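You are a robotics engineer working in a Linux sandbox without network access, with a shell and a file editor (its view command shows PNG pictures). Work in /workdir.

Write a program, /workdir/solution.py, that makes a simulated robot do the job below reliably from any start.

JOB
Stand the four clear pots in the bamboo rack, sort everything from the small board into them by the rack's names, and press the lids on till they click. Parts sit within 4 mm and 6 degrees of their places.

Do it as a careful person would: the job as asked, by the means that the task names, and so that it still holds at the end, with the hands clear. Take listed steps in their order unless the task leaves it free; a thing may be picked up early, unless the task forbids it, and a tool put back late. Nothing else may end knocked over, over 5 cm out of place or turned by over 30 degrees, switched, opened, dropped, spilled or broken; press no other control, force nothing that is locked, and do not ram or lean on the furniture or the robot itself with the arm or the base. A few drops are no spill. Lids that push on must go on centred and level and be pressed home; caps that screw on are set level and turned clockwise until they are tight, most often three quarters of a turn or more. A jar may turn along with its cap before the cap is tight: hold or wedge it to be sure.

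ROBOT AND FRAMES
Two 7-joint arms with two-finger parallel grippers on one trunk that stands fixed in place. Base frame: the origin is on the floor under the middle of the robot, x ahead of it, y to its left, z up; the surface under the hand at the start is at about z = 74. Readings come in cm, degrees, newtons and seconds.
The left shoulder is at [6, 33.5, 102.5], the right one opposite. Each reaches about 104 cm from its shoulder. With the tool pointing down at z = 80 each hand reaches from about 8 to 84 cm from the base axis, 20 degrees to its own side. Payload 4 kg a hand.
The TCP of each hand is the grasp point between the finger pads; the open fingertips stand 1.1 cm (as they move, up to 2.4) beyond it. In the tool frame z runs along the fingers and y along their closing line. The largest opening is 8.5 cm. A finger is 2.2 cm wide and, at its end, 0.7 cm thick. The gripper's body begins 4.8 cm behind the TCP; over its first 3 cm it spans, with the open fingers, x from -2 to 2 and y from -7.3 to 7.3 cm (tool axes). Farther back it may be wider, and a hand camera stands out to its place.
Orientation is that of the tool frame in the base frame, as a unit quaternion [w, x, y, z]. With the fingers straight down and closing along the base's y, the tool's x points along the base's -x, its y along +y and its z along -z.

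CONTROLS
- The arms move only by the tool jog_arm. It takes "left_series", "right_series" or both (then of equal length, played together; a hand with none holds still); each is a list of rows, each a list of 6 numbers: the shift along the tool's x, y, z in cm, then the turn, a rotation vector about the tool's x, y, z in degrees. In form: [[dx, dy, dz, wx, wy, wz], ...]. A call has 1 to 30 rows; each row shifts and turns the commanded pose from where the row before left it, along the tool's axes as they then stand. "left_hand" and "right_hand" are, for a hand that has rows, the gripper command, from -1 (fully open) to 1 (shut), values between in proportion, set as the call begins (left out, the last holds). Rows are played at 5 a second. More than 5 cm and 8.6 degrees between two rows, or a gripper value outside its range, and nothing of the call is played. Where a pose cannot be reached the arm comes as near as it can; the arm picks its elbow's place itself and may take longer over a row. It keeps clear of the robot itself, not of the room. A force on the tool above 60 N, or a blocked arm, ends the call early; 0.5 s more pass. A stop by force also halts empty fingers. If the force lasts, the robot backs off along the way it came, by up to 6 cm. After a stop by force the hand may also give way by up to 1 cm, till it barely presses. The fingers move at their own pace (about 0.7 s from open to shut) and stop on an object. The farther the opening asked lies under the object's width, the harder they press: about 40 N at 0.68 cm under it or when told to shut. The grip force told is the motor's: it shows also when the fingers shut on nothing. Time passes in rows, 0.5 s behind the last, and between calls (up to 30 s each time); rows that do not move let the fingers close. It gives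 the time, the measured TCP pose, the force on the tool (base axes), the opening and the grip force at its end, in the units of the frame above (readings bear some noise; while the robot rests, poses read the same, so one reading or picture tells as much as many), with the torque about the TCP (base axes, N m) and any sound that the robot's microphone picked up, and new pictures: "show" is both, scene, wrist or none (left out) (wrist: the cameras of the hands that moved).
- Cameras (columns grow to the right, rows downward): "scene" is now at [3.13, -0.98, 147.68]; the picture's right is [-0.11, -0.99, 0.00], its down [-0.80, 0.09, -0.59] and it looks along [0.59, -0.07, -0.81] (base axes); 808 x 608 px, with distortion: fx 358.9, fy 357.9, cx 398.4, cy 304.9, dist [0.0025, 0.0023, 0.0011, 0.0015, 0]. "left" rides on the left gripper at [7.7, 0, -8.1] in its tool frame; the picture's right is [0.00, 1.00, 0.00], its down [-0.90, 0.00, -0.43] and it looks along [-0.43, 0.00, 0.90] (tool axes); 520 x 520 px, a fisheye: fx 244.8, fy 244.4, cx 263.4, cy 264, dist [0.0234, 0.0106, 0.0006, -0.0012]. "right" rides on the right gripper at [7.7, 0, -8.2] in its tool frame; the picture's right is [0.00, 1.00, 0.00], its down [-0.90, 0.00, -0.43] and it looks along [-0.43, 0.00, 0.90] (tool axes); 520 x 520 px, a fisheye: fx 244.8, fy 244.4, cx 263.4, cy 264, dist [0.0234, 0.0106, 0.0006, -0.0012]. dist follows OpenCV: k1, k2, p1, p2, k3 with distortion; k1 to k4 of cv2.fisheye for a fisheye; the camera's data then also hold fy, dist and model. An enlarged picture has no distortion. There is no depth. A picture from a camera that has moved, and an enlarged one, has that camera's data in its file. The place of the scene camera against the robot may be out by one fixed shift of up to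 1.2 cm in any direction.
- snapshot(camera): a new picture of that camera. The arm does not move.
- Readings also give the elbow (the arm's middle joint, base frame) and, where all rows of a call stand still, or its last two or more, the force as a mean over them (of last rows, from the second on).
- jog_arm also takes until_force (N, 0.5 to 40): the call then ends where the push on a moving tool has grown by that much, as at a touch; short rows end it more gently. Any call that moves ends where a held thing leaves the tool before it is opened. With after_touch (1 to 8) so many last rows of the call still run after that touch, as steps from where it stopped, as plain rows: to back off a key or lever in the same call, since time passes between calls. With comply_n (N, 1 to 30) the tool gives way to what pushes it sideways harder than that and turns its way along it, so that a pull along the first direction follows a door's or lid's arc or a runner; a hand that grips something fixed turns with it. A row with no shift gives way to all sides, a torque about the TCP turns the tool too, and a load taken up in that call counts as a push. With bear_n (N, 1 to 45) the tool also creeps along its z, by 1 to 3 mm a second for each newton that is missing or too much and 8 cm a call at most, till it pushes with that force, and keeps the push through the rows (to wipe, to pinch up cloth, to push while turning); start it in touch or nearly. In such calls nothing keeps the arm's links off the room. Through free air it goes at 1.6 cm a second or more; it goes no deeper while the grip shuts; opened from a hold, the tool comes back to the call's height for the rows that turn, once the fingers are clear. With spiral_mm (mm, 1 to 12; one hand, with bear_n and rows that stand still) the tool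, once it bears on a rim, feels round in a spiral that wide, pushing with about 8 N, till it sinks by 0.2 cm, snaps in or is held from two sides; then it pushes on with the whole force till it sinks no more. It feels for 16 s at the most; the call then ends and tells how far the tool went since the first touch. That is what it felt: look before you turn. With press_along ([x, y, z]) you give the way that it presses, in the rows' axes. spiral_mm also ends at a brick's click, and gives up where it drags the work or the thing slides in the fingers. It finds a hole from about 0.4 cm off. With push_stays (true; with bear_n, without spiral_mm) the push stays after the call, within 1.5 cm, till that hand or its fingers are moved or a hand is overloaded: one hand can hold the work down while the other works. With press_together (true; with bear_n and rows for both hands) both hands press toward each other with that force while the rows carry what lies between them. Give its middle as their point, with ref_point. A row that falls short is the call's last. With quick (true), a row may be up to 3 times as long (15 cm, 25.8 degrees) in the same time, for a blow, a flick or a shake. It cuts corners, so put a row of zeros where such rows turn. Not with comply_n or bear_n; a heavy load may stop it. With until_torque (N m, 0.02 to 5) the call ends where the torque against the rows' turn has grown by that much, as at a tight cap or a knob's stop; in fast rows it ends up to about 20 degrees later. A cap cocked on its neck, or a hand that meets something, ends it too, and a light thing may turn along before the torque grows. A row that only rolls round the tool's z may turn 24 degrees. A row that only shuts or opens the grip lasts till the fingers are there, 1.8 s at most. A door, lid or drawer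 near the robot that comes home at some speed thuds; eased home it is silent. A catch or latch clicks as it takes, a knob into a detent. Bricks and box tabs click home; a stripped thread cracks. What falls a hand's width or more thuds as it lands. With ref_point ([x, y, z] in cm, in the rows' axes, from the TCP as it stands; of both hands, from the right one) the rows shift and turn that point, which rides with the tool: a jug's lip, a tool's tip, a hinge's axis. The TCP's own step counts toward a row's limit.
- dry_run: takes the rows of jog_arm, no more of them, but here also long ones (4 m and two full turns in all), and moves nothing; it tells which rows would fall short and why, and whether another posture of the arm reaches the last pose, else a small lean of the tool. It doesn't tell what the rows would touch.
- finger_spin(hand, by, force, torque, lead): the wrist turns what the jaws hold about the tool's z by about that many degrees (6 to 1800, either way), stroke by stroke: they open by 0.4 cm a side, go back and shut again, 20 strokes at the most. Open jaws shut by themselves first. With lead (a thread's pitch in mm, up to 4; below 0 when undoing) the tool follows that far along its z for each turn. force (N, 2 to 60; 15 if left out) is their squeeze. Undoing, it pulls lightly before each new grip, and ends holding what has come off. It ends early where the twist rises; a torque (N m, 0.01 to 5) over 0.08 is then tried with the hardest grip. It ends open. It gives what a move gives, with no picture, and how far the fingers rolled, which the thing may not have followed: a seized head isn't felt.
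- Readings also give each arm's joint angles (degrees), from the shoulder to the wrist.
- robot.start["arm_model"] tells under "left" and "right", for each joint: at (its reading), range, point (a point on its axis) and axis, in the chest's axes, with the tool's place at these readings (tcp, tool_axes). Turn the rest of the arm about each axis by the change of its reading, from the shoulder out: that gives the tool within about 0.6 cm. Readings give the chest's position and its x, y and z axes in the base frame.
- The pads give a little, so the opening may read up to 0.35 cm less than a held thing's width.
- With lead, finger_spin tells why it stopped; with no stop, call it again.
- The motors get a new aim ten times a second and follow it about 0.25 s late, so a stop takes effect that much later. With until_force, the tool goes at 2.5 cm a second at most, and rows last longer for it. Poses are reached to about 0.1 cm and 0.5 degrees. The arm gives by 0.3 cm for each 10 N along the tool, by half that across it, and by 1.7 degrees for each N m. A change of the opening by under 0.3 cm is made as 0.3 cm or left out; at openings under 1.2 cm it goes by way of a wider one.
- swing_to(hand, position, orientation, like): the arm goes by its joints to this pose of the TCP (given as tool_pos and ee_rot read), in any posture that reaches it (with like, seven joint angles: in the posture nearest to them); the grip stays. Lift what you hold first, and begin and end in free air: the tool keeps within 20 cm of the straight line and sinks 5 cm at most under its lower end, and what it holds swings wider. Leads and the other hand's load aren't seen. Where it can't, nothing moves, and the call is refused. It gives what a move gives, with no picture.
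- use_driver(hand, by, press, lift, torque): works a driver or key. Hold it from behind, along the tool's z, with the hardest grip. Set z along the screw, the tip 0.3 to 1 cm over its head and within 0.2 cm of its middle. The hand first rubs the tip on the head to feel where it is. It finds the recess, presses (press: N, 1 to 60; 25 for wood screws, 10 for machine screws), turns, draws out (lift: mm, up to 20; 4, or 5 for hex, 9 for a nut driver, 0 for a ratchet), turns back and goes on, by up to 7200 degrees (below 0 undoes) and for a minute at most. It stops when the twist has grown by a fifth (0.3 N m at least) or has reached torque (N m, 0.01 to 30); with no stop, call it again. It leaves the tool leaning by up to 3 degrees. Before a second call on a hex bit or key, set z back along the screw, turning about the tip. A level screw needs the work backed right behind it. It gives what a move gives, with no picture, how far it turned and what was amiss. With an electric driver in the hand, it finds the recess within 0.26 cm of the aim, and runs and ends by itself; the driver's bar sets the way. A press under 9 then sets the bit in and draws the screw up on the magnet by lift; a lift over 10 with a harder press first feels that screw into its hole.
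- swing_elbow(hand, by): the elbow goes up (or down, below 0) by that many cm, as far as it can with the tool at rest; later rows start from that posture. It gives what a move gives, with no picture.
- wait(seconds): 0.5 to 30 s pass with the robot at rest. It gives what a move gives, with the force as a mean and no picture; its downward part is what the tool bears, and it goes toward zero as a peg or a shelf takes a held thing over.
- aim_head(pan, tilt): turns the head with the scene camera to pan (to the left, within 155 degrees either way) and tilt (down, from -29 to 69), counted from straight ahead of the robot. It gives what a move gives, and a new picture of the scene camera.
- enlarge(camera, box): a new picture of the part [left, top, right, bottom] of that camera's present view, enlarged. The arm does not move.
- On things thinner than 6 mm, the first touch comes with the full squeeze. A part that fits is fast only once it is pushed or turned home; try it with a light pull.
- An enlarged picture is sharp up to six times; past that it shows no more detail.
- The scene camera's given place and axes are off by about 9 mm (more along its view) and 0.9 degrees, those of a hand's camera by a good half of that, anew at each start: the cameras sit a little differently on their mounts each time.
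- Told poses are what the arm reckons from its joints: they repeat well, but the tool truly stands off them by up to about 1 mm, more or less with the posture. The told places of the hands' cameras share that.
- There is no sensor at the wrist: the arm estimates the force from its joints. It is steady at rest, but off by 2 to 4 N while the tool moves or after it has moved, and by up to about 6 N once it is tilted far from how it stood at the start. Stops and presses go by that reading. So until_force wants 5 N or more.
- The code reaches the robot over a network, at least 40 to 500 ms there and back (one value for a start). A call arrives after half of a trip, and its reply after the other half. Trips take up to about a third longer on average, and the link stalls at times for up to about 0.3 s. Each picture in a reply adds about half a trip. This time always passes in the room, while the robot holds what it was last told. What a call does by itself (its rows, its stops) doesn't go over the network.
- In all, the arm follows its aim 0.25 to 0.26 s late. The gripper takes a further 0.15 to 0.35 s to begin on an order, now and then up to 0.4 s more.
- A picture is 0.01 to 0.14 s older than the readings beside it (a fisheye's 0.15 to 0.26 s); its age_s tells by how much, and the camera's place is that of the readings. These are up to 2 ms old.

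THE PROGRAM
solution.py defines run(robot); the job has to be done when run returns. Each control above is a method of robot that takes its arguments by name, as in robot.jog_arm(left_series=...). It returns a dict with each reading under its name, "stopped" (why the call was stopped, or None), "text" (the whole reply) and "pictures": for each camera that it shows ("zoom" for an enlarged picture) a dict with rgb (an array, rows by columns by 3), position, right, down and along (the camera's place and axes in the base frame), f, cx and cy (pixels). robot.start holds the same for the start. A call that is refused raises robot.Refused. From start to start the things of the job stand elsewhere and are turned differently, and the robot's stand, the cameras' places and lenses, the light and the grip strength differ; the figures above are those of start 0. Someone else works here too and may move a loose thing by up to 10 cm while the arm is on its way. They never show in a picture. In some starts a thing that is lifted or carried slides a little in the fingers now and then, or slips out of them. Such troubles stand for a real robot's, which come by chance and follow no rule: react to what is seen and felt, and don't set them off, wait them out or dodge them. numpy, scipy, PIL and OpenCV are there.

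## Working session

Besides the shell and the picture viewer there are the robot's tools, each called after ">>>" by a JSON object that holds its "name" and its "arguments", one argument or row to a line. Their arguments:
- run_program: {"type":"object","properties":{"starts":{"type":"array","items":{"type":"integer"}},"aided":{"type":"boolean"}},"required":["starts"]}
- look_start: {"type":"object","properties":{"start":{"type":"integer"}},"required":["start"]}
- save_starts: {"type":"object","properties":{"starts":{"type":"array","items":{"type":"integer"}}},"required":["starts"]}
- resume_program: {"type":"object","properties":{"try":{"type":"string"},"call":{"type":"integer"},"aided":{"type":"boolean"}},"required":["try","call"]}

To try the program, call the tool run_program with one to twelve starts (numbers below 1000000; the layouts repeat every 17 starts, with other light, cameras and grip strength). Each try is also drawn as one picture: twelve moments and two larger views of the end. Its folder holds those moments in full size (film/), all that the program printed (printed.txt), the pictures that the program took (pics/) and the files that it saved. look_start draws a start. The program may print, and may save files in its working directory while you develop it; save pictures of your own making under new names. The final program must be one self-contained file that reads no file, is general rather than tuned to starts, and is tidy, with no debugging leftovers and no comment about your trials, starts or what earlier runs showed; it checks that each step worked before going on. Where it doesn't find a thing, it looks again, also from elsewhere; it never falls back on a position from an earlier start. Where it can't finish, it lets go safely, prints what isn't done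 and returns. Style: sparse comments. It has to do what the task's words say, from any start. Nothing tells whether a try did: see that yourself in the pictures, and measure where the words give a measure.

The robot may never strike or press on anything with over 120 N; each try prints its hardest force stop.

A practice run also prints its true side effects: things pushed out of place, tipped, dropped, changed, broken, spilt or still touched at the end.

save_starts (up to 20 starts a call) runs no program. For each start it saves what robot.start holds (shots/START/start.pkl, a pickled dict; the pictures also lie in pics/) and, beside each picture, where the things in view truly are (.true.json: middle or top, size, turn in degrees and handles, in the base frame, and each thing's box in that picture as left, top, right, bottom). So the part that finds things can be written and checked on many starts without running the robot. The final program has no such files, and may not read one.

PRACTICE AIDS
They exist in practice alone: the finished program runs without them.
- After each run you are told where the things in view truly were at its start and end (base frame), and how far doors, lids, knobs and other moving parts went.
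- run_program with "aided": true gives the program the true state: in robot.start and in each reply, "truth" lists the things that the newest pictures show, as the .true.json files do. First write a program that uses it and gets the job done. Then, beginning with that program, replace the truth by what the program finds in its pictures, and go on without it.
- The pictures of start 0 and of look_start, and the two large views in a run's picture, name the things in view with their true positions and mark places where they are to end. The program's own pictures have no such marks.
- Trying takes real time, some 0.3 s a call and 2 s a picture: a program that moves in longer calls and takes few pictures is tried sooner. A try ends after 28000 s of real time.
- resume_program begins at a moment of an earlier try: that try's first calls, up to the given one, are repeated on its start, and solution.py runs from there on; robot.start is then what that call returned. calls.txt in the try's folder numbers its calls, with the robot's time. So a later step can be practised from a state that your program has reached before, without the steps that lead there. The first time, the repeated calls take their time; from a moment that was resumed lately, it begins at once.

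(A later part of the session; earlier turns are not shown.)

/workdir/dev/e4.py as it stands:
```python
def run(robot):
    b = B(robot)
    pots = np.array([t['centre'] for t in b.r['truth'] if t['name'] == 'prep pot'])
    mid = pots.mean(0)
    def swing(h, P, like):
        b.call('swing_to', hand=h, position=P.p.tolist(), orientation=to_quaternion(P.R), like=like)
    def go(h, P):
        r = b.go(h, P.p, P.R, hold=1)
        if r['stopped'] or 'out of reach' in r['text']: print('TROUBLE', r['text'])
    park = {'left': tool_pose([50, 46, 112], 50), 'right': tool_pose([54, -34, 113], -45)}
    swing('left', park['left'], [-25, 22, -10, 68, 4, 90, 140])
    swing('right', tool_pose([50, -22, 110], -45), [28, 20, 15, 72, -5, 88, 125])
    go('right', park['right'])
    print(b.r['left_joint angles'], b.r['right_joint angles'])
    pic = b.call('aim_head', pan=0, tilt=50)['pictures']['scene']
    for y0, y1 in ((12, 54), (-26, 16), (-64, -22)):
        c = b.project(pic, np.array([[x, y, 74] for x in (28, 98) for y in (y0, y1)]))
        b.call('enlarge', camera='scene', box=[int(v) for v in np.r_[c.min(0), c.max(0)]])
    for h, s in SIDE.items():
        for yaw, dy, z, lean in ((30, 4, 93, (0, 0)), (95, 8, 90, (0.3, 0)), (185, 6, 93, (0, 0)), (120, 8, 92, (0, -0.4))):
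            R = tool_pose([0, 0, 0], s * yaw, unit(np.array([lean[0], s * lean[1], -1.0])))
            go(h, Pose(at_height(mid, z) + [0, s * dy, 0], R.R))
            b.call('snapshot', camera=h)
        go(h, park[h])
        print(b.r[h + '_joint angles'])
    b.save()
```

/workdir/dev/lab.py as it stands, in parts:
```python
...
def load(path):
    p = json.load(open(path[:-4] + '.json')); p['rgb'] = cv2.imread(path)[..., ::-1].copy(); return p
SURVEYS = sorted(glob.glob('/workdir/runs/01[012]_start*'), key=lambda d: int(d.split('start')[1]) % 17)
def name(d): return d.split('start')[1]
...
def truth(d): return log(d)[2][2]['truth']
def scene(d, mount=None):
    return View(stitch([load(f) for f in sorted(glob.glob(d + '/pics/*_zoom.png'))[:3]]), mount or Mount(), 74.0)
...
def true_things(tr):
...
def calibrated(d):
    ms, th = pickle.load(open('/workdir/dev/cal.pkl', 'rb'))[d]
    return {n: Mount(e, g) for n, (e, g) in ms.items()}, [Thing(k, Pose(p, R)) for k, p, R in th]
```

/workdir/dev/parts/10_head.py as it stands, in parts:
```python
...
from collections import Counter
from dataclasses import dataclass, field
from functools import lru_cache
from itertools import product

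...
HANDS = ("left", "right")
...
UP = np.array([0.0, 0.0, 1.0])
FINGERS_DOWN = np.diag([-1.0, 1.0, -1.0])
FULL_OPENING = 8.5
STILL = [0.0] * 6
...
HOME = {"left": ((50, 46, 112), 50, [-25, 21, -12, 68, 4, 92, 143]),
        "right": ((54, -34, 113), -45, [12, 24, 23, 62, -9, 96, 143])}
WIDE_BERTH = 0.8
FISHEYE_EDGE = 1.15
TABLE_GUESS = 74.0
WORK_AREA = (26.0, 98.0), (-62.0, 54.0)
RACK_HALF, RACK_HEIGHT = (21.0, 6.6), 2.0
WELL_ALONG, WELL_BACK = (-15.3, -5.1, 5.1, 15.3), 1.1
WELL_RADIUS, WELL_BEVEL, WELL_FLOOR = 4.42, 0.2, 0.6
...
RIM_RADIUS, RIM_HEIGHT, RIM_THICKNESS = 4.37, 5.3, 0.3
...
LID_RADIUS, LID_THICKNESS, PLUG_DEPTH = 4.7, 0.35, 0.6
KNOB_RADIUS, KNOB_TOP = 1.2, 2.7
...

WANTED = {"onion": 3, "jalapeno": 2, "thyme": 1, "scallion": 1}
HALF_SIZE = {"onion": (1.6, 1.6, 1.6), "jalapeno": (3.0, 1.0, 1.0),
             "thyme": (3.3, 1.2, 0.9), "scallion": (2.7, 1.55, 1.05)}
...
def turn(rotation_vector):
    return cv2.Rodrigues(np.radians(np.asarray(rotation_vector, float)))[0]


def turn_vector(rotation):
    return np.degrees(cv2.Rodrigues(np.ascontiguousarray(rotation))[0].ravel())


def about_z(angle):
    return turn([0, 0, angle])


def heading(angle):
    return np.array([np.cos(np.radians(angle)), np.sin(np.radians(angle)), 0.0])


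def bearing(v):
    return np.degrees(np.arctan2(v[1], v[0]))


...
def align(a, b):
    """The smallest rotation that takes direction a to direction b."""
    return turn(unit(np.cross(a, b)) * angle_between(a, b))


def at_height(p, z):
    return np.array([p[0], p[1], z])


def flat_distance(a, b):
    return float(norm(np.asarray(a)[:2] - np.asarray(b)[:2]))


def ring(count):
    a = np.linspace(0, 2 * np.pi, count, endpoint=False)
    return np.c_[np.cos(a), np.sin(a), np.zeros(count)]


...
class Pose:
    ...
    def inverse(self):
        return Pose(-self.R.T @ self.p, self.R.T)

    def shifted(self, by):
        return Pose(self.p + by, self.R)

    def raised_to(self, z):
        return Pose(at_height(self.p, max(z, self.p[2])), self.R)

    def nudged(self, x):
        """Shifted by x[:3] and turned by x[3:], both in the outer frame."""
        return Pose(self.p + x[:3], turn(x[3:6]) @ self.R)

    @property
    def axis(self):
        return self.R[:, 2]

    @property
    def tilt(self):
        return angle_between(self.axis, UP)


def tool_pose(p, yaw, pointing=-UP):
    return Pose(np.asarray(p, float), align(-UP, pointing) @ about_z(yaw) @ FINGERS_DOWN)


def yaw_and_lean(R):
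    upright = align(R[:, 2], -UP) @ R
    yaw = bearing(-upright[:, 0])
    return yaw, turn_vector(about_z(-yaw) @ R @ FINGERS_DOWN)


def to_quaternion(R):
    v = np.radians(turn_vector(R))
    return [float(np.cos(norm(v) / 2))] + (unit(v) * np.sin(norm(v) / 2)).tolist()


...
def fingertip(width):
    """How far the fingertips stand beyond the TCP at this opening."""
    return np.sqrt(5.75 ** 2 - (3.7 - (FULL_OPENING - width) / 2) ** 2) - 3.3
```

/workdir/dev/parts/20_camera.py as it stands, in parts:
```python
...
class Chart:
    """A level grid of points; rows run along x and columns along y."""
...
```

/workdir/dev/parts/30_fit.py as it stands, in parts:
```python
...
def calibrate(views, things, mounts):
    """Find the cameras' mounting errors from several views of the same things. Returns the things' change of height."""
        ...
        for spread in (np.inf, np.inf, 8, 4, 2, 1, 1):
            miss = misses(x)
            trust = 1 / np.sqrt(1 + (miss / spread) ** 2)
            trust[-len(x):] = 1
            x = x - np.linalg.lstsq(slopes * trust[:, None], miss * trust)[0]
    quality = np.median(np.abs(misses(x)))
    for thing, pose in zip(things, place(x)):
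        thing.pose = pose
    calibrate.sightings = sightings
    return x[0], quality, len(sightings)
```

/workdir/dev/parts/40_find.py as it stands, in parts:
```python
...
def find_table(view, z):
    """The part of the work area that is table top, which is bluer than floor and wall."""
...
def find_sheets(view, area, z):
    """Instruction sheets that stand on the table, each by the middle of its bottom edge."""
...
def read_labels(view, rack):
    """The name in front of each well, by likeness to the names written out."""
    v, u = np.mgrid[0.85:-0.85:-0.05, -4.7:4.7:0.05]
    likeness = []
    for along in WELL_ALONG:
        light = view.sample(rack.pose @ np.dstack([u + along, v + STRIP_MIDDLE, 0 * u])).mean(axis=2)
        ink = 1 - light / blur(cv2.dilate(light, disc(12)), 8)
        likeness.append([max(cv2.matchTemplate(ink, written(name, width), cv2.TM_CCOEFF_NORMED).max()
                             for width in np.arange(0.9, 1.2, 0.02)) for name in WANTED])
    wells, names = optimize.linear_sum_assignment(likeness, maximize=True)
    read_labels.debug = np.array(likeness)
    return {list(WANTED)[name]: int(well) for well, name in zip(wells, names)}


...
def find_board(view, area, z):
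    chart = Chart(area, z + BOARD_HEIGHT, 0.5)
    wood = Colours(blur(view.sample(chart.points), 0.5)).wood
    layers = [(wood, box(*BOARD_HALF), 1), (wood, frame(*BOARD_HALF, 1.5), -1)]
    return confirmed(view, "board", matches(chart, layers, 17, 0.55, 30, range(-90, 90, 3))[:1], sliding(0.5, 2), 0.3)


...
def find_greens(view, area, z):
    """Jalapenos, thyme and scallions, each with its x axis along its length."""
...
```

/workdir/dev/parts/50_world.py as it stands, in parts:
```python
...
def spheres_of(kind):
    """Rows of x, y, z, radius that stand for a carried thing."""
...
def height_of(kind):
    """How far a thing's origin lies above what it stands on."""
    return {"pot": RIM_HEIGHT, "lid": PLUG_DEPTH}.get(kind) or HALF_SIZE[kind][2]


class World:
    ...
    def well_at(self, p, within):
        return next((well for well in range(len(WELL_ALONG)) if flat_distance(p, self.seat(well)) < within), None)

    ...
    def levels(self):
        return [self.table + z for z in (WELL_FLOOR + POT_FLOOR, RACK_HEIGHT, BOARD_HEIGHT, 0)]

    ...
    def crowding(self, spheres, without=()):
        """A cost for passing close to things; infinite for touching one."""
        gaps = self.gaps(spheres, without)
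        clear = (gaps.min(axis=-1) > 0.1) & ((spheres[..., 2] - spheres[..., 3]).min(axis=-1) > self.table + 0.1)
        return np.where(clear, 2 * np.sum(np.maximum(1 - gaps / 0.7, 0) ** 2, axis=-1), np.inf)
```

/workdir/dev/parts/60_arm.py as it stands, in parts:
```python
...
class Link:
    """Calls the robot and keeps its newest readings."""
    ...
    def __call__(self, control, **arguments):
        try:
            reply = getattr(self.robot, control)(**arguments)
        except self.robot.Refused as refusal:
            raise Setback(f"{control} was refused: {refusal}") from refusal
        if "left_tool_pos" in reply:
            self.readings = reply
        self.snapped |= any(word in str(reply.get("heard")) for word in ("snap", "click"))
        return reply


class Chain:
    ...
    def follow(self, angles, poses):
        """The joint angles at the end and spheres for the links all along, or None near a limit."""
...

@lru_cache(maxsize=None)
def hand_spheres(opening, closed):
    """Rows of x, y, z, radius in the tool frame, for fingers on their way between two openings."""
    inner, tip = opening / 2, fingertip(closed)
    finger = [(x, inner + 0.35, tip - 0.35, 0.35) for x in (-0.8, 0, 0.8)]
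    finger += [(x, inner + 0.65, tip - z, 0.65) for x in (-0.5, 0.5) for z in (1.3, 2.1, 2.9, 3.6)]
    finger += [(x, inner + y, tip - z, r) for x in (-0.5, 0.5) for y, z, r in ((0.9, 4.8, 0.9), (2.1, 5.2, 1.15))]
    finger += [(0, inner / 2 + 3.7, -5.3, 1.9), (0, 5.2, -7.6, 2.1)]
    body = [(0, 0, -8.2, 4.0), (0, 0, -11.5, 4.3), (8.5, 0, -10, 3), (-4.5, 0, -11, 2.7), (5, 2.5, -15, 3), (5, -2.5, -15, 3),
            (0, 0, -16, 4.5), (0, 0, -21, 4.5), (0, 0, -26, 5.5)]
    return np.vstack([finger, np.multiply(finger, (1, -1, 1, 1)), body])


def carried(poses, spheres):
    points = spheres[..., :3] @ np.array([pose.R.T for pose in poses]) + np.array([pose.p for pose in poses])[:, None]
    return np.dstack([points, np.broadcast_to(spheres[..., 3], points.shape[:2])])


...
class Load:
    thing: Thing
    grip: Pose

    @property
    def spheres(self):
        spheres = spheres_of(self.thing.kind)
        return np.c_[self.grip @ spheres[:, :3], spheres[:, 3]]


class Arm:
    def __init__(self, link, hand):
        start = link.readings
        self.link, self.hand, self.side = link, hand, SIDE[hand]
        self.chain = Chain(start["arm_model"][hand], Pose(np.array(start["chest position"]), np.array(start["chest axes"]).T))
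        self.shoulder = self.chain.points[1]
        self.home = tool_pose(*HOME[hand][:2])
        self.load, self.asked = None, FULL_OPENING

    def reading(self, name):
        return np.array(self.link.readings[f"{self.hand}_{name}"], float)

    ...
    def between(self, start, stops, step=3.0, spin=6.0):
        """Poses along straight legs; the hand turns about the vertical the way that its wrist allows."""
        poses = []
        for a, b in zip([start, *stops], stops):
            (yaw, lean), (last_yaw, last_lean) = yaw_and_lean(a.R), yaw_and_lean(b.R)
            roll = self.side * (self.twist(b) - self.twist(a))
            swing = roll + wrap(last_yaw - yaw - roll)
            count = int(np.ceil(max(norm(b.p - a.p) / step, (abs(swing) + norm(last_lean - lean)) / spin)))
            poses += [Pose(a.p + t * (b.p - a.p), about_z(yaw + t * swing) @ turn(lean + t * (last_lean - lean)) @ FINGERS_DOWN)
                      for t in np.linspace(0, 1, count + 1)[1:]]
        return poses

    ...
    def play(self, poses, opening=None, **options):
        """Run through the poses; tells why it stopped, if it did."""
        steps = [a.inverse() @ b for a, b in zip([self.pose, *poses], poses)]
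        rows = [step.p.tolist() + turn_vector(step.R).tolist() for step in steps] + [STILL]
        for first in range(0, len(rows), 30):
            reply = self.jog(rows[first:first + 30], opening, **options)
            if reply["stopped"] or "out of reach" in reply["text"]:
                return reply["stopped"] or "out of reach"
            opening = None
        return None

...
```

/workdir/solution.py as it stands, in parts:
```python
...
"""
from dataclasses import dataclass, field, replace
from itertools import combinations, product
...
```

View /workdir/dev/m0.png

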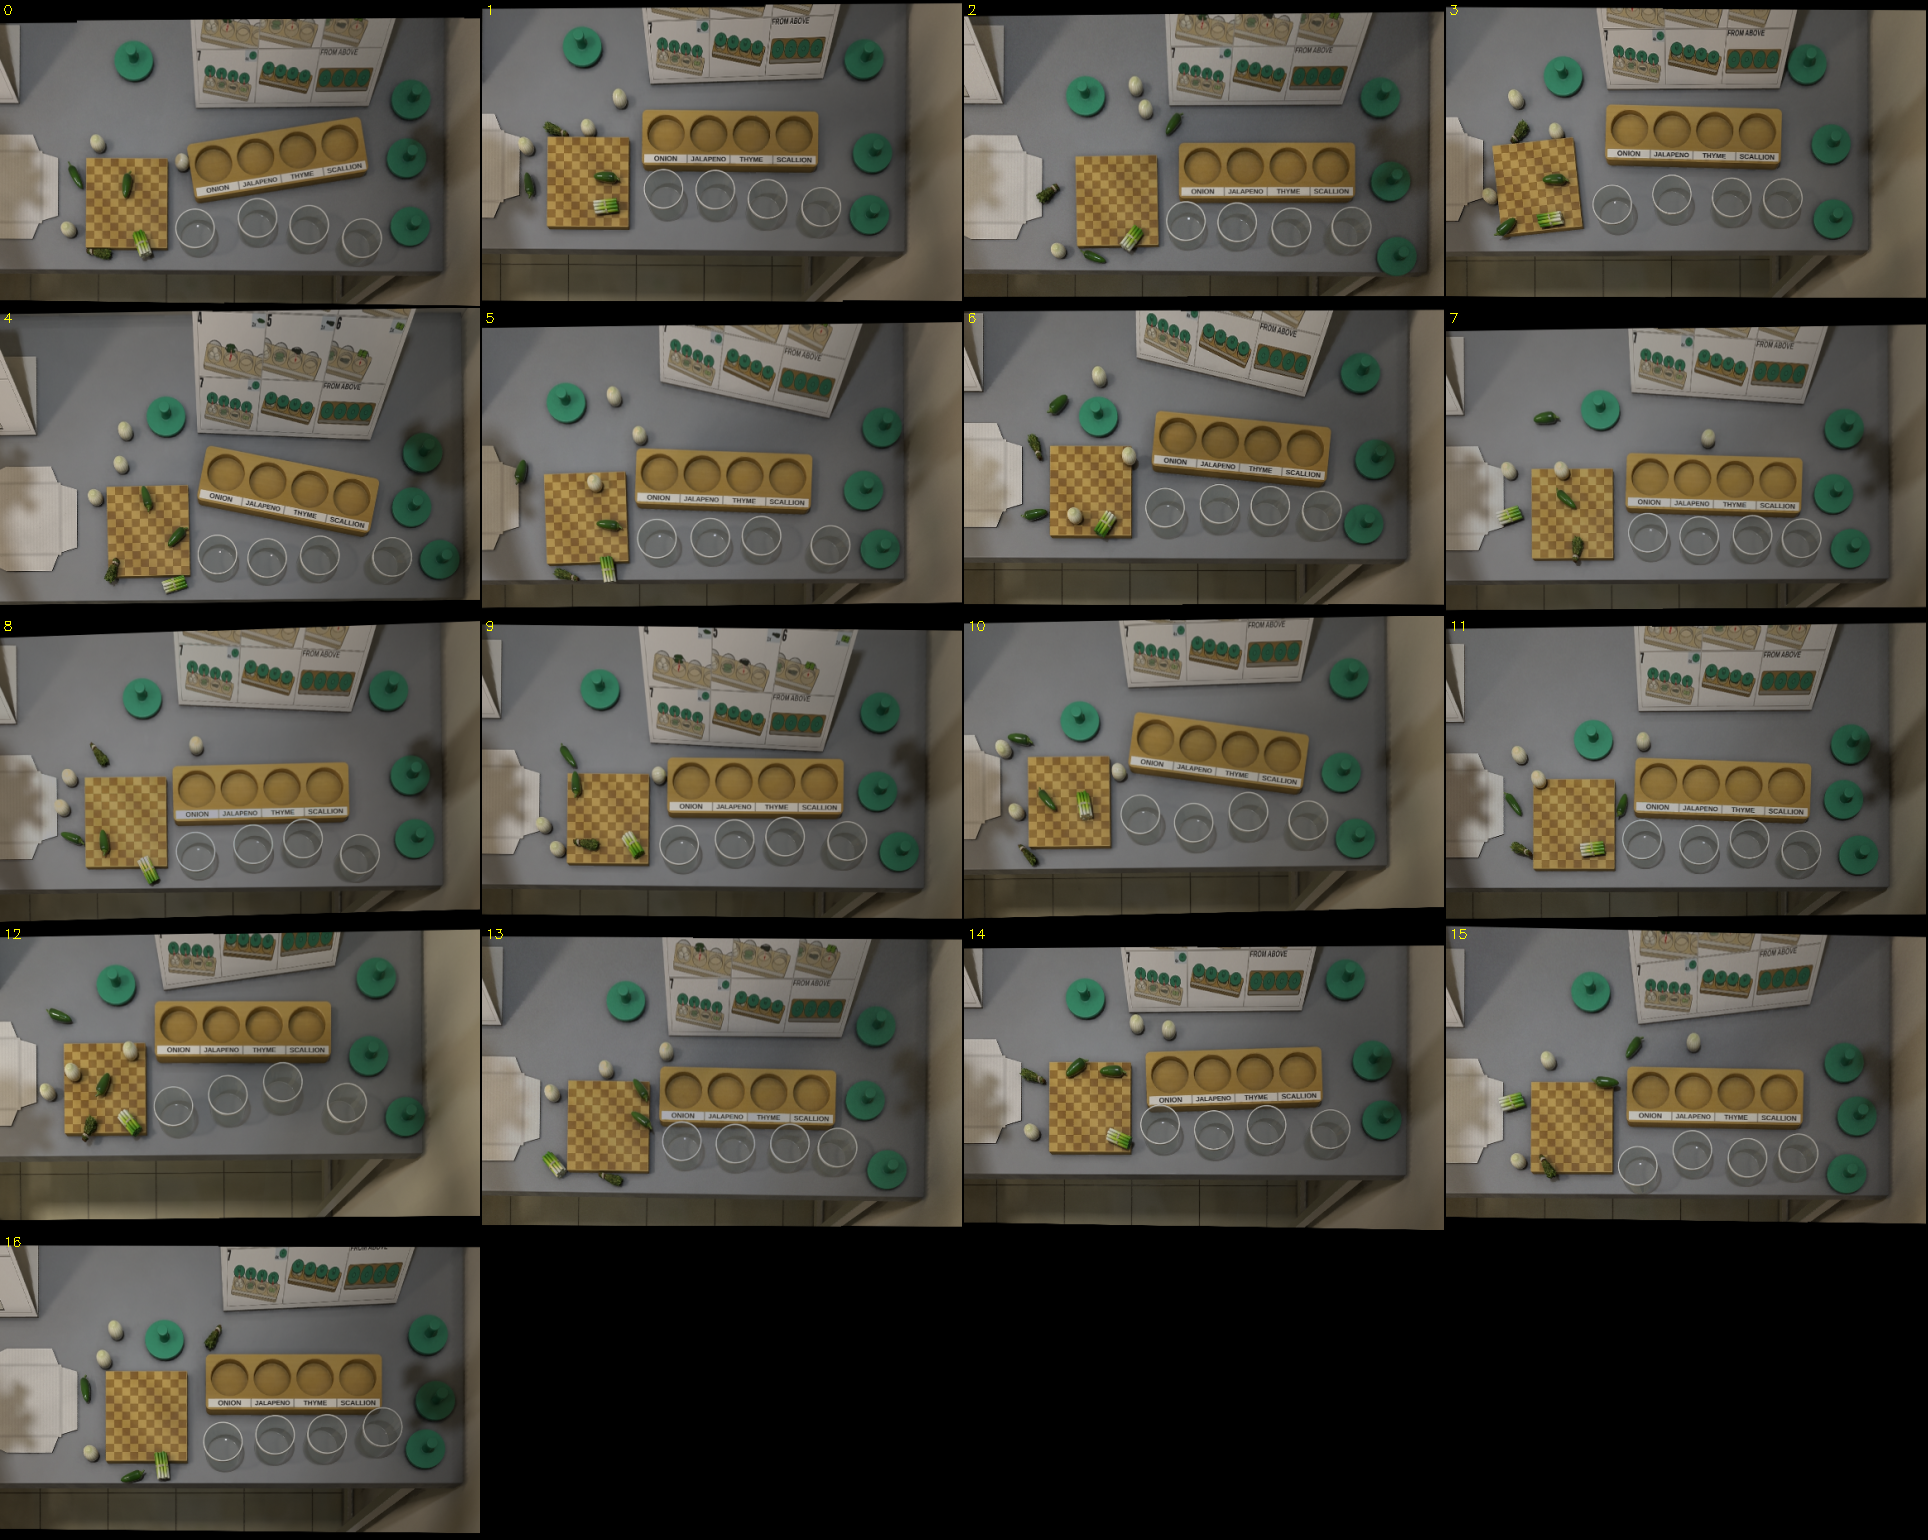

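```bash
cd /workdir/dev/parts && python - <<'EOF'
import re
def sub(f, a, b):
    s = open(f).read(); assert s.count(a) == 1, (f, a, s.count(a)); open(f, 'w').write(s.replace(a, b))
sub('30_fit.py', "    calibrate.sightings = sightings\n", "")
sub('40_find.py', "    read_labels.debug = np.array(likeness)\n", "")
sub('10_head.py', "def yaw_and_lean(R):", '''def hand_turn(yaw, roll=0, pitch=0):
    """Fingers down, then leant: pitch is about the closing line, roll tilts that line."""
    return about_z(yaw) @ turn([roll, pitch, 0]) @ FINGERS_DOWN


def yaw_and_lean(R):''')
sub('10_head.py', '''def tool_pose(p, yaw, pointing=-UP):
    return Pose(np.asarray(p, float), align(-UP, pointing) @ about_z(yaw) @ FINGERS_DOWN)


''', '')
sub('10_head.py', "WIDE_BERTH = 0.8\n", "WIDE_BERTH = 0.8\nHOVER = 7.0\n")
sub('60_arm.py', "self.home = tool_pose(*HOME[hand][:2])", "self.home = Pose(np.array(HOME[hand][0], float), hand_turn(HOME[hand][1]))")
sub('60_arm.py', '''            poses += [Pose(a.p + t * (b.p - a.p), about_z(yaw + t * swing) @ turn(lean + t * (last_lean - lean)) @ FINGERS_DOWN)
                      for t in np.linspace(0, 1, count + 1)[1:]]
''', '''            poses += [Pose(a.p + t * (b.p - a.p), hand_turn(yaw + t * swing, *(lean + t * (last_lean - lean))))
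                      for t in [*np.linspace(0, 1, count + 1)[1:], 1]]
''')
sub('10_head.py', "turn_vector(about_z(-yaw) @ R @ FINGERS_DOWN)", "turn_vector(about_z(-yaw) @ R @ FINGERS_DOWN)[:2]")
sub('60_arm.py', " for step in steps] + [STILL]", " for step in steps]")
EOF
cat > 70_plan.py <<'EOF'


# ---------------------------------------------------------------- planning

@dataclass
class Option:
    """A pose of the tool to take or leave a thing. Grasps of one style allow the same placings."""
    cost: float
    pose: Pose
    opening: float
    width: float
    style: tuple = ()

    @property
    def hover(self):
        return self.pose.shifted(-HOVER * self.pose.axis)


def grips_on_pot(pot):
    for yaw, side, pitch in product(range(0, 360, 15), (1, -1), (0, 12, -12, 24, -24)):
        pose = pot.pose @ Pose(side * (RIM_RADIUS - 0.07) * heading(yaw + 90) - 0.3 * UP, hand_turn(yaw, 0, pitch))
        yield Option((pitch / 15) ** 2, pose, 2.3, 0.5, (side, pitch)), np.zeros((1, 4))


def grips_on_lid(lid):
    for yaw, pitch in product(range(0, 360, 15), (0, 10, -10, 20, -20, 28, -28, 36, -36)):
        c, s, _ = heading(abs(pitch))
        pad = lid.pose @ Pose((LID_THICKNESS + 0.2 + c + 1.1 * s) * UP, hand_turn(yaw, 0, pitch))
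        pose = pad.shifted((1 - fingertip(2 * KNOB_RADIUS)) * pad.axis)
        yield Option((pitch / 20) ** 2, pose, 4.5, 2 * KNOB_RADIUS, (pitch,)), np.zeros((1, 4))


def grips_on_piece(piece):
    length, breadth, _ = HALF_SIZE[piece.kind]
    if piece.kind == "onion":
        lines, slides = [(yaw, 0, 2 * breadth) for yaw in range(0, 360, 15)], (0, 0.35, -0.35)
    else:
        lines = [(yaw + skew, (skew / 12) ** 2, 2 * breadth) for yaw in (0, 180) for skew in (0, 12, -12)]
        lines, slides = lines + [(yaw, 5, 2 * length) for yaw in (90, 270)], (0, 0.6, -0.6, 1.2, -1.2)
    leans = (0, 0), (0, 15), (0, -15), (0, 30), (0, -30), (15, 0), (-15, 0), (30, 0), (-30, 0)
    for (yaw, cost, width), (roll, pitch), spare in product(lines, leans, (1.1, 1.9)):
        R = hand_turn(bearing(piece.pose.R[:, 0]) + yaw, roll, pitch)
        x, y, depth = np.array(list(product(slides, (0, 0.3, -0.3), (0.85, 0.7, 0.5, 0.3)))).T
        costs = (x / (0.7 if width < 2 * length else 0.25)) ** 2 + (y / 0.6) ** 2 + ((0.85 - depth) / 0.3) ** 2
        cost += (pitch / 22) ** 2 + (roll / 18) ** 2
        option = Option(cost, Pose(piece.p - fingertip(width) * R[:, 2], R), min(width + spare, FULL_OPENING), width, (width,))
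        yield option, np.c_[np.c_[x, y, depth] @ R.T, costs]


class Planner:
    def __init__(self, world, arms):
        self.world, self.arms = world, arms

    def ranked(self, arm, trials, without, load=None):
        """Options that are within reach and clear, best first. Each trial comes with rows of shift and cost."""
        options = []
        for option, shifts in trials:
            effort = arm.effort(option.pose.shifted(shifts[0, :3]))
            if effort < np.inf:
                spheres = carried([option.pose], hand_spheres(option.opening, option.width, load))
                costs = option.cost + effort + shifts[:, 3] + self.world.crowding(spheres + shifts[:, None] * (1, 1, 1, 0), without)
                options.append(replace(option, cost=costs.min(), pose=option.pose.shifted(shifts[costs.argmin(), :3])))
        return sorted((option for option in options if option.cost < np.inf), key=lambda option: option.cost)

    def grasps(self, arm, thing):
        if thing.kind in WANTED:
            return self.ranked(arm, grips_on_piece(thing), ())
        return self.ranked(arm, (grips_on_pot if thing.kind == "pot" else grips_on_lid)(thing), [thing])

    def placings(self, arm, load, spots):
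        """Ways to leave a load at one of the spots, which are rows of position and cost."""
        kind, trials, without = load.thing.kind, [], [load.thing]
        if kind in WANTED:
            turns = [(hand_turn(yaw, roll, pitch), (roll / 20) ** 2 + (pitch / 20) ** 2) for yaw in range(0, 360, 15)
                     for roll, pitch in ((0, 0), (0, 15), (0, -15), (15, 0), (-15, 0))]
        else:
            turns = [(about_z(yaw) @ load.grip.R.T, 0) for yaw in range(0, 360, 10)]
            well = self.world.well_at(spots[0], 1)
            without += [] if well is None else [self.world.rack, *self.world.at(well, "pot", *WANTED)]
        for R, cost in turns:
            slope = 0 if kind == "onion" else (R @ load.grip.R)[2, 0]
            trials.append((Option(cost + 8 * slope ** 2, Pose(-R @ load.grip.p, R), load.release, load.width), spots))
        return self.ranked(arm, trials, without, load)

    def above(self, load, pose):
        """The pose before a placing: just over the rack for a pot, else over the rims."""
        lowest = (carried([pose], load.spheres)[0] @ (0, 0, 1, -1)).min()
        clear = {"pot": RACK_HEIGHT + 1.4, "lid": WELL_FLOOR + RIM_HEIGHT + 3.2}.get(load.thing.kind, WELL_FLOOR + RIM_HEIGHT + 1.6)
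        return pose.shifted(max(self.world.table + clear - lowest, 1.5) * UP)

    def route(self, arm, state, goal, opening, load=None, then=()):
        """Stops on a clear, low way to the goal from which the arm can go on to the poses `then`, and its state there."""
        (start, angles), world = state, self.world
        spheres = hand_spheres(opening, opening, load)
        hang = max(pose.p[2] - (carried([pose], spheres)[0] @ (0, 0, 1, -1)).min() for pose in (start, goal))
        front = [world.rack.pose @ [(world.rack.pose.inverse() @ pose.p)[0], -RACK_HALF[1] - 3, 0] for pose in (start, goal)]
        corners = [[], [(goal.p[0], start.p[1])], [(start.p[0], goal.p[1])], front[1:], front]
        others = [world.seat(well) for well in range(len(WELL_ALONG))
                  if min(flat_distance(world.seat(well), pose.p) for pose in (start, goal)) > 2 * RIM_RADIUS - 2]
        ways = []
        for height, corner in product((3.4, 5.6, 7.5, 10.2, 15, 22) if load else (7.5, 10.2, 15, 22), corners):
            level = world.table + height + hang
            first, last = start.raised_to(level), goal.raised_to(level)
            stops = [first, *(Pose(at_height(p, min(first.p[2], last.p[2]) if len(corner) == 1 and not load else last.p[2]), goal.R)
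                              for p in corner), last]
            points = np.array([stop.p for stop in stops])
            ways.append((0.02 * norm(np.diff(points, axis=0), axis=1).sum() + 0.3 * len(corner) + 0.3 * height, stops))
        best = np.inf, None, None
        for cost, stops in sorted(ways, key=lambda way: way[0]):
            if cost >= best[0]:
                break
            poses = arm.between(stops[0], stops[1:], 1.5)
            hand = carried(poses, spheres)
            gap = world.gaps(hand, [load.thing] if load else []).min()
            cost += 3 * max(2 - gap, 0) ** 2
            if load and load.thing.kind in WANTED:
                cost += 0.3 * sum(flat_distance(pose.p, seat) < RIM_RADIUS + 1.5 for pose in poses for seat in others)
            if gap > 0.5 and cost < best[0]:
                poses = arm.between(start, [*stops, goal, *then], 5, 12)
                end = arm.chain.follow(angles, poses)
                if end and self.clear_of_robot(arm, np.hstack([carried(poses, spheres), end[1]])):
                    best = cost, [*stops, goal], (poses[-1], end[0])
        return best[1:]

    def clear_of_robot(self, arm, spheres):
        other = next(other for other in self.arms if other is not arm).parked
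        gaps = norm(spheres[..., None, :3] - other[:, :3], axis=-1) - spheres[..., None, 3] - other[:, 3]
        links = spheres[:, -9:]
        return gaps.min() > 1.5 and self.world.gaps(links).min() > 0

    def choose(self, thing, spots, arms=None):
        """The arm and grasp that best take a thing to one of the spots."""
        plans = []
        for arm in arms or self.arms:
            styles = {}
            for grasp in self.grasps(arm, thing):
                if grasp.style not in styles:
                    styles[grasp.style] = self.placings(arm, Load.of(thing, grasp), spots)[:1]
                travel = 0.004 * norm(turn_vector(grasp.pose.R @ arm.pose.R.T))
                plans += [(grasp.cost + placing.cost + travel, arm, grasp) for placing in styles[grasp.style]]
        for _, arm, grasp in sorted(plans, key=lambda plan: plan[0])[:12]:
            _, state = self.route(arm, arm.state, grasp.hover, grasp.opening, then=[grasp.pose])
            if state and self.delivery(arm, state, Load.of(thing, grasp), spots):
                return arm, grasp
        return None

    def delivery(self, arm, state, load, spots):
        for placing in self.placings(arm, load, spots)[:6]:
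            stops, _ = self.route(arm, state, self.above(load, placing.pose), load.width, load, [placing.pose])
            if stops:
                return placing, stops
        return None

    def spots_in(self, well, kind):
        seat = self.world.seat(well)
        if kind not in WANTED:
            return np.r_[seat + (RIM_THICKNESS if kind == "lid" else 0) * UP, 0][None]
        floor = at_height(seat, self.world.levels()[0] + height_of(kind))
        liked = {"onion": 1.9, "jalapeno": 1.0}.get(kind, 0)
        places = [(0 * UP, 0)] + [(radius * way, radius) for radius in {liked / 2, liked} - {0} for way in ring(12)]
        return np.array([[*(floor + place + drop * UP), 1.5 * (liked - radius) ** 2 + 1.2 * drop]
                         for drop in (0.15, 0.7, 1.3, 2, 2.8) for place, radius in places])

    def resting_spots(self, thing):
        """Roomy places that both arms reach, on the board if it can be."""
        world, spots = self.world, []
        (near, _), _ = world.area
        reach = max(spheres_of(thing.kind) @ (1, 0, 0, 1)) + 0.8
        for p in Chart(((near + reach + 3, 64), (-22, 24)), 0, 2.0).points.reshape(-1, 3):
            grounds = {world.ground(p + reach * way) for way in ring(8)}
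            ground = grounds.pop()
            if grounds or ground not in world.levels()[2:]:
                continue
            p = at_height(p, ground + height_of(thing.kind) + 0.15)
            room = world.gaps(np.r_[at_height(p, ground + 1), reach][None], [thing, world.board]).min()
            stretch = max(flat_distance(p, arm.shoulder) for arm in self.arms)
            cost = max(4 - room, 0) ** 2 / 3 + (max(stretch - 60, 0) / 5) ** 2 + (ground == world.table)
            spots.append([*p, cost + 0.02 * flat_distance(p, thing.p)])
        return np.array(sorted(spots, key=lambda spot: spot[3])[:12]).reshape(-1, 4)
EOF
python - <<'EOF'
def sub(f, a, b):
    s = open(f).read(); assert s.count(a) == 1, (f, a, s.count(a)); open(f, 'w').write(s.replace(a, b))
sub('10_head.py', "import dataclass, field", "import dataclass, field, replace")
sub('10_head.py', "from functools import lru_cache\n", "")
sub('60_arm.py', '''@lru_cache(maxsize=None)
def hand_spheres(opening, closed):''', 'def hand_spheres(opening, closed, load=None):')
sub('60_arm.py', "np.multiply(finger, (1, -1, 1, 1)), body])", "np.multiply(finger, (1, -1, 1, 1)), body, *([load.spheres] if load else [])])")
sub('60_arm.py', '''    grip: Pose

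''', '''    grip: Pose
    width: float

    @staticmethod
    def of(thing, grasp):
        grip = grasp.pose.inverse() @ thing.pose
        return Load(thing, Pose(grip.p * (1, thing.kind == "pot", 1), grip.R), grasp.width)

    @property
    def release(self):
        return min(self.width + (0.8 if self.thing.kind in WANTED else 1.6), FULL_OPENING)

''')
sub('60_arm.py', '''    @property
    def spheres(self):
        _, links = self.chain.follow(self.reading("joint angles"), [self.pose]) or (None, np.zeros((1, 0, 4)))
        return np.vstack([carried([self.pose], hand_spheres(FULL_OPENING, FULL_OPENING))[0], links[0]])

''', '')
sub('60_arm.py', '''        self.load, self.asked''', '''        _, links = self.chain.follow(np.array(HOME[hand][2], float), [self.home])
        self.parked = np.vstack([carried([self.home], hand_spheres(FULL_OPENING, FULL_OPENING))[0], links[0]])
        self.load, self.asked''')
EOF
cd .. && cat > t9.py <<'EOF'
from lab import *
import time
class FakeRobot:
    def __init__(s, d):
        s.start = pickle.load(open(f'/workdir/shots/{name(d)}/start.pkl', 'rb'))
def put(link, arm, pose, angles):
    link.readings = dict(link.readings)
    link.readings[arm.hand + '_tool_pos'] = pose.p; link.readings[arm.hand + '_ee_rot'] = to_quaternion(pose.R); link.readings[arm.hand + '_joint angles'] = angles
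def home(link, arms):
    for a in arms: put(link, a, a.home, a.chain.follow(np.array(HOME[a.hand][2], float), [a.home])[0])
def desc(o):
    y, l = yaw_and_lean(o.pose.R); return f'{o.cost:.1f}/y{y:.0f}' + (f'/r{l[0]:.0f}p{l[1]:.0f}' if norm(l) > 1 else '')
for d in [SURVEYS[int(i)] for i in sys.argv[1:]] or SURVEYS:
    t0 = time.time()
    m, th = calibrated(d); v = scene(d, m['scene']); T = true_things(truth(d))
    w = World(); w.area = find_table(v, 74); w.rack = [t for t in T if t.kind == 'rack'][0]; w.board = find_board(v, w.area, 74)[0]
    w.sheets = find_sheets(v, ((w.rack.p[0] + 3, 100), (w.area[1][0], 85)), 74)
    w.things = [t for t in T if t.kind != 'rack']
    G = find_greens(v, w.area, 74)
    for t in w.all('jalapeno', 'thyme', 'scallion'):
        g = min(G, key=lambda g: flat_distance(g.p, t.p)); t.pose = Pose(t.p, g.pose.R)
    link = Link(FakeRobot(d)); arms = [Arm(link, h) for h in HANDS]; pl = Planner(w, arms)
    tasks = [(t, i) for i, t in enumerate(sorted(w.all('pot'), key=lambda t: -t.p[1]))]
    tasks += [(t, i) for i, k in enumerate(WANTED) for t in w.all(k)]
    tasks += [(t, i) for i, t in enumerate(sorted(w.all('lid'), key=lambda t: -t.p[1] - 0.5 * t.p[0]))]
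    out = []
    for t, well in tasks:
        s = f'{t.kind[:3]}{well}:'
        for attempt in range(2):
            home(link, arms)
            spots = pl.spots_in(well, t.kind); c = pl.choose(t, spots); relay = c is None
            if relay: spots = pl.resting_spots(t); c = pl.choose(t, spots); s += 'RELAY '
            if c is None: s += 'FAIL'; break
            arm, g = c
            _, st = pl.route(arm, arm.state, g.hover, g.opening, then=[g.pose]); load = Load.of(t, g)
            p, stops = pl.delivery(arm, st, load, spots)
            t.pose = p.pose @ load.grip
            s += f'{arm.hand[0].upper()} {desc(g)}>{desc(p)} n{len(stops)}'
            if t.kind in WANTED:
                z = w.ground(t.p) + height_of(t.kind); s += f' d{t.p[2] - z:.1f} '
                t.pose = Pose(at_height(t.p, z), about_z(bearing(t.pose.R[:, 0])))
            if not relay: break
        out.append(s)
    print(int(name(d)) % 17, f'{time.time() - t0:.0f}s', ' | '.join(out), flush=True)
EOF
python t9.py 0 1
```

```text
0 27s pot0:R 0.0/y-45>0.0/y-75 n3 | pot1:R 0.0/y-45>0.0/y-85 n3 | pot2:R 0.1/y-45>0.0/y-95 n3 | pot3:R 0.1/y-45>0.0/y-135 n3 | oni0:L 0.1/y149>2.5/y90 n4 d0.7  | oni0:L 0.1/y58>5.9/y90 n4 d2.8  | oni0:R 1.2/y-80/r15p-0>6.6/y-0/r0p-15 n3 d2.8  | jal1:L 1.8/y30>2.9/y120 n5 d1.3  | jal1:L 1.1/y180>3.9/y75/r-15p0 n5 d2.8  | thy2:RELAY L 5.4/y170>1.4/y75 n4 d0.2 R 0.3/y-15>1.6/y-90 n4 d1.3  | sca3:R 1.1/y20>1.6/y-105 n4 d1.3  | lid0:L 2.2/y165/r0p28>0.0/y95/r0p28 n3 | lid1:R 1.0/y-45/r0p-10>0.0/y-65/r-0p-10 n4 | lid2:R 0.1/y-60>0.0/y-90 n4 | lid3:R 0.1/y-60>0.0/y-100 n4
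1 24s pot0:L 0.0/y60>0.0/y90 n3 | pot1:R 0.0/y-45>0.3/y-65 n3 | pot2:R 0.0/y-45>0.0/y-85 n3 | pot3:R 0.1/y-45>0.0/y-95 n3 | oni0:L 0.1/y52>2.7/y90 n4 d0.7  | oni0:L 0.4/y178>6.2/y90 n4 d2.8  | oni0:RELAY L 0.7/y27/r-0p-15>1.6/y75 n4 d0.2 RELAY R 0.0/y-46>1.0/y-75 n3 d0.2  | jal1:L 0.1/y-170>3.5/y90 n4 d1.3  | jal1:L 0.9/y90>3.9/y75/r-15p0 n4 d2.8  | thy2:RELAY FAIL | sca3:R 2.4/y-90/r0p15>2.1/y-105 n4 d1.3  | lid0:L 2.7/y180/r0p28>0.0/y100/r0p28 n3 | lid1:R 2.2/y180/r0p28>0.0/y-100/r0p28 n4 | lid2:R 0.3/y-60/r-0p-10>0.1/y-30/r-0p-10 n3 | lid3:R 0.1/y-60>0.0/y-100 n4
```

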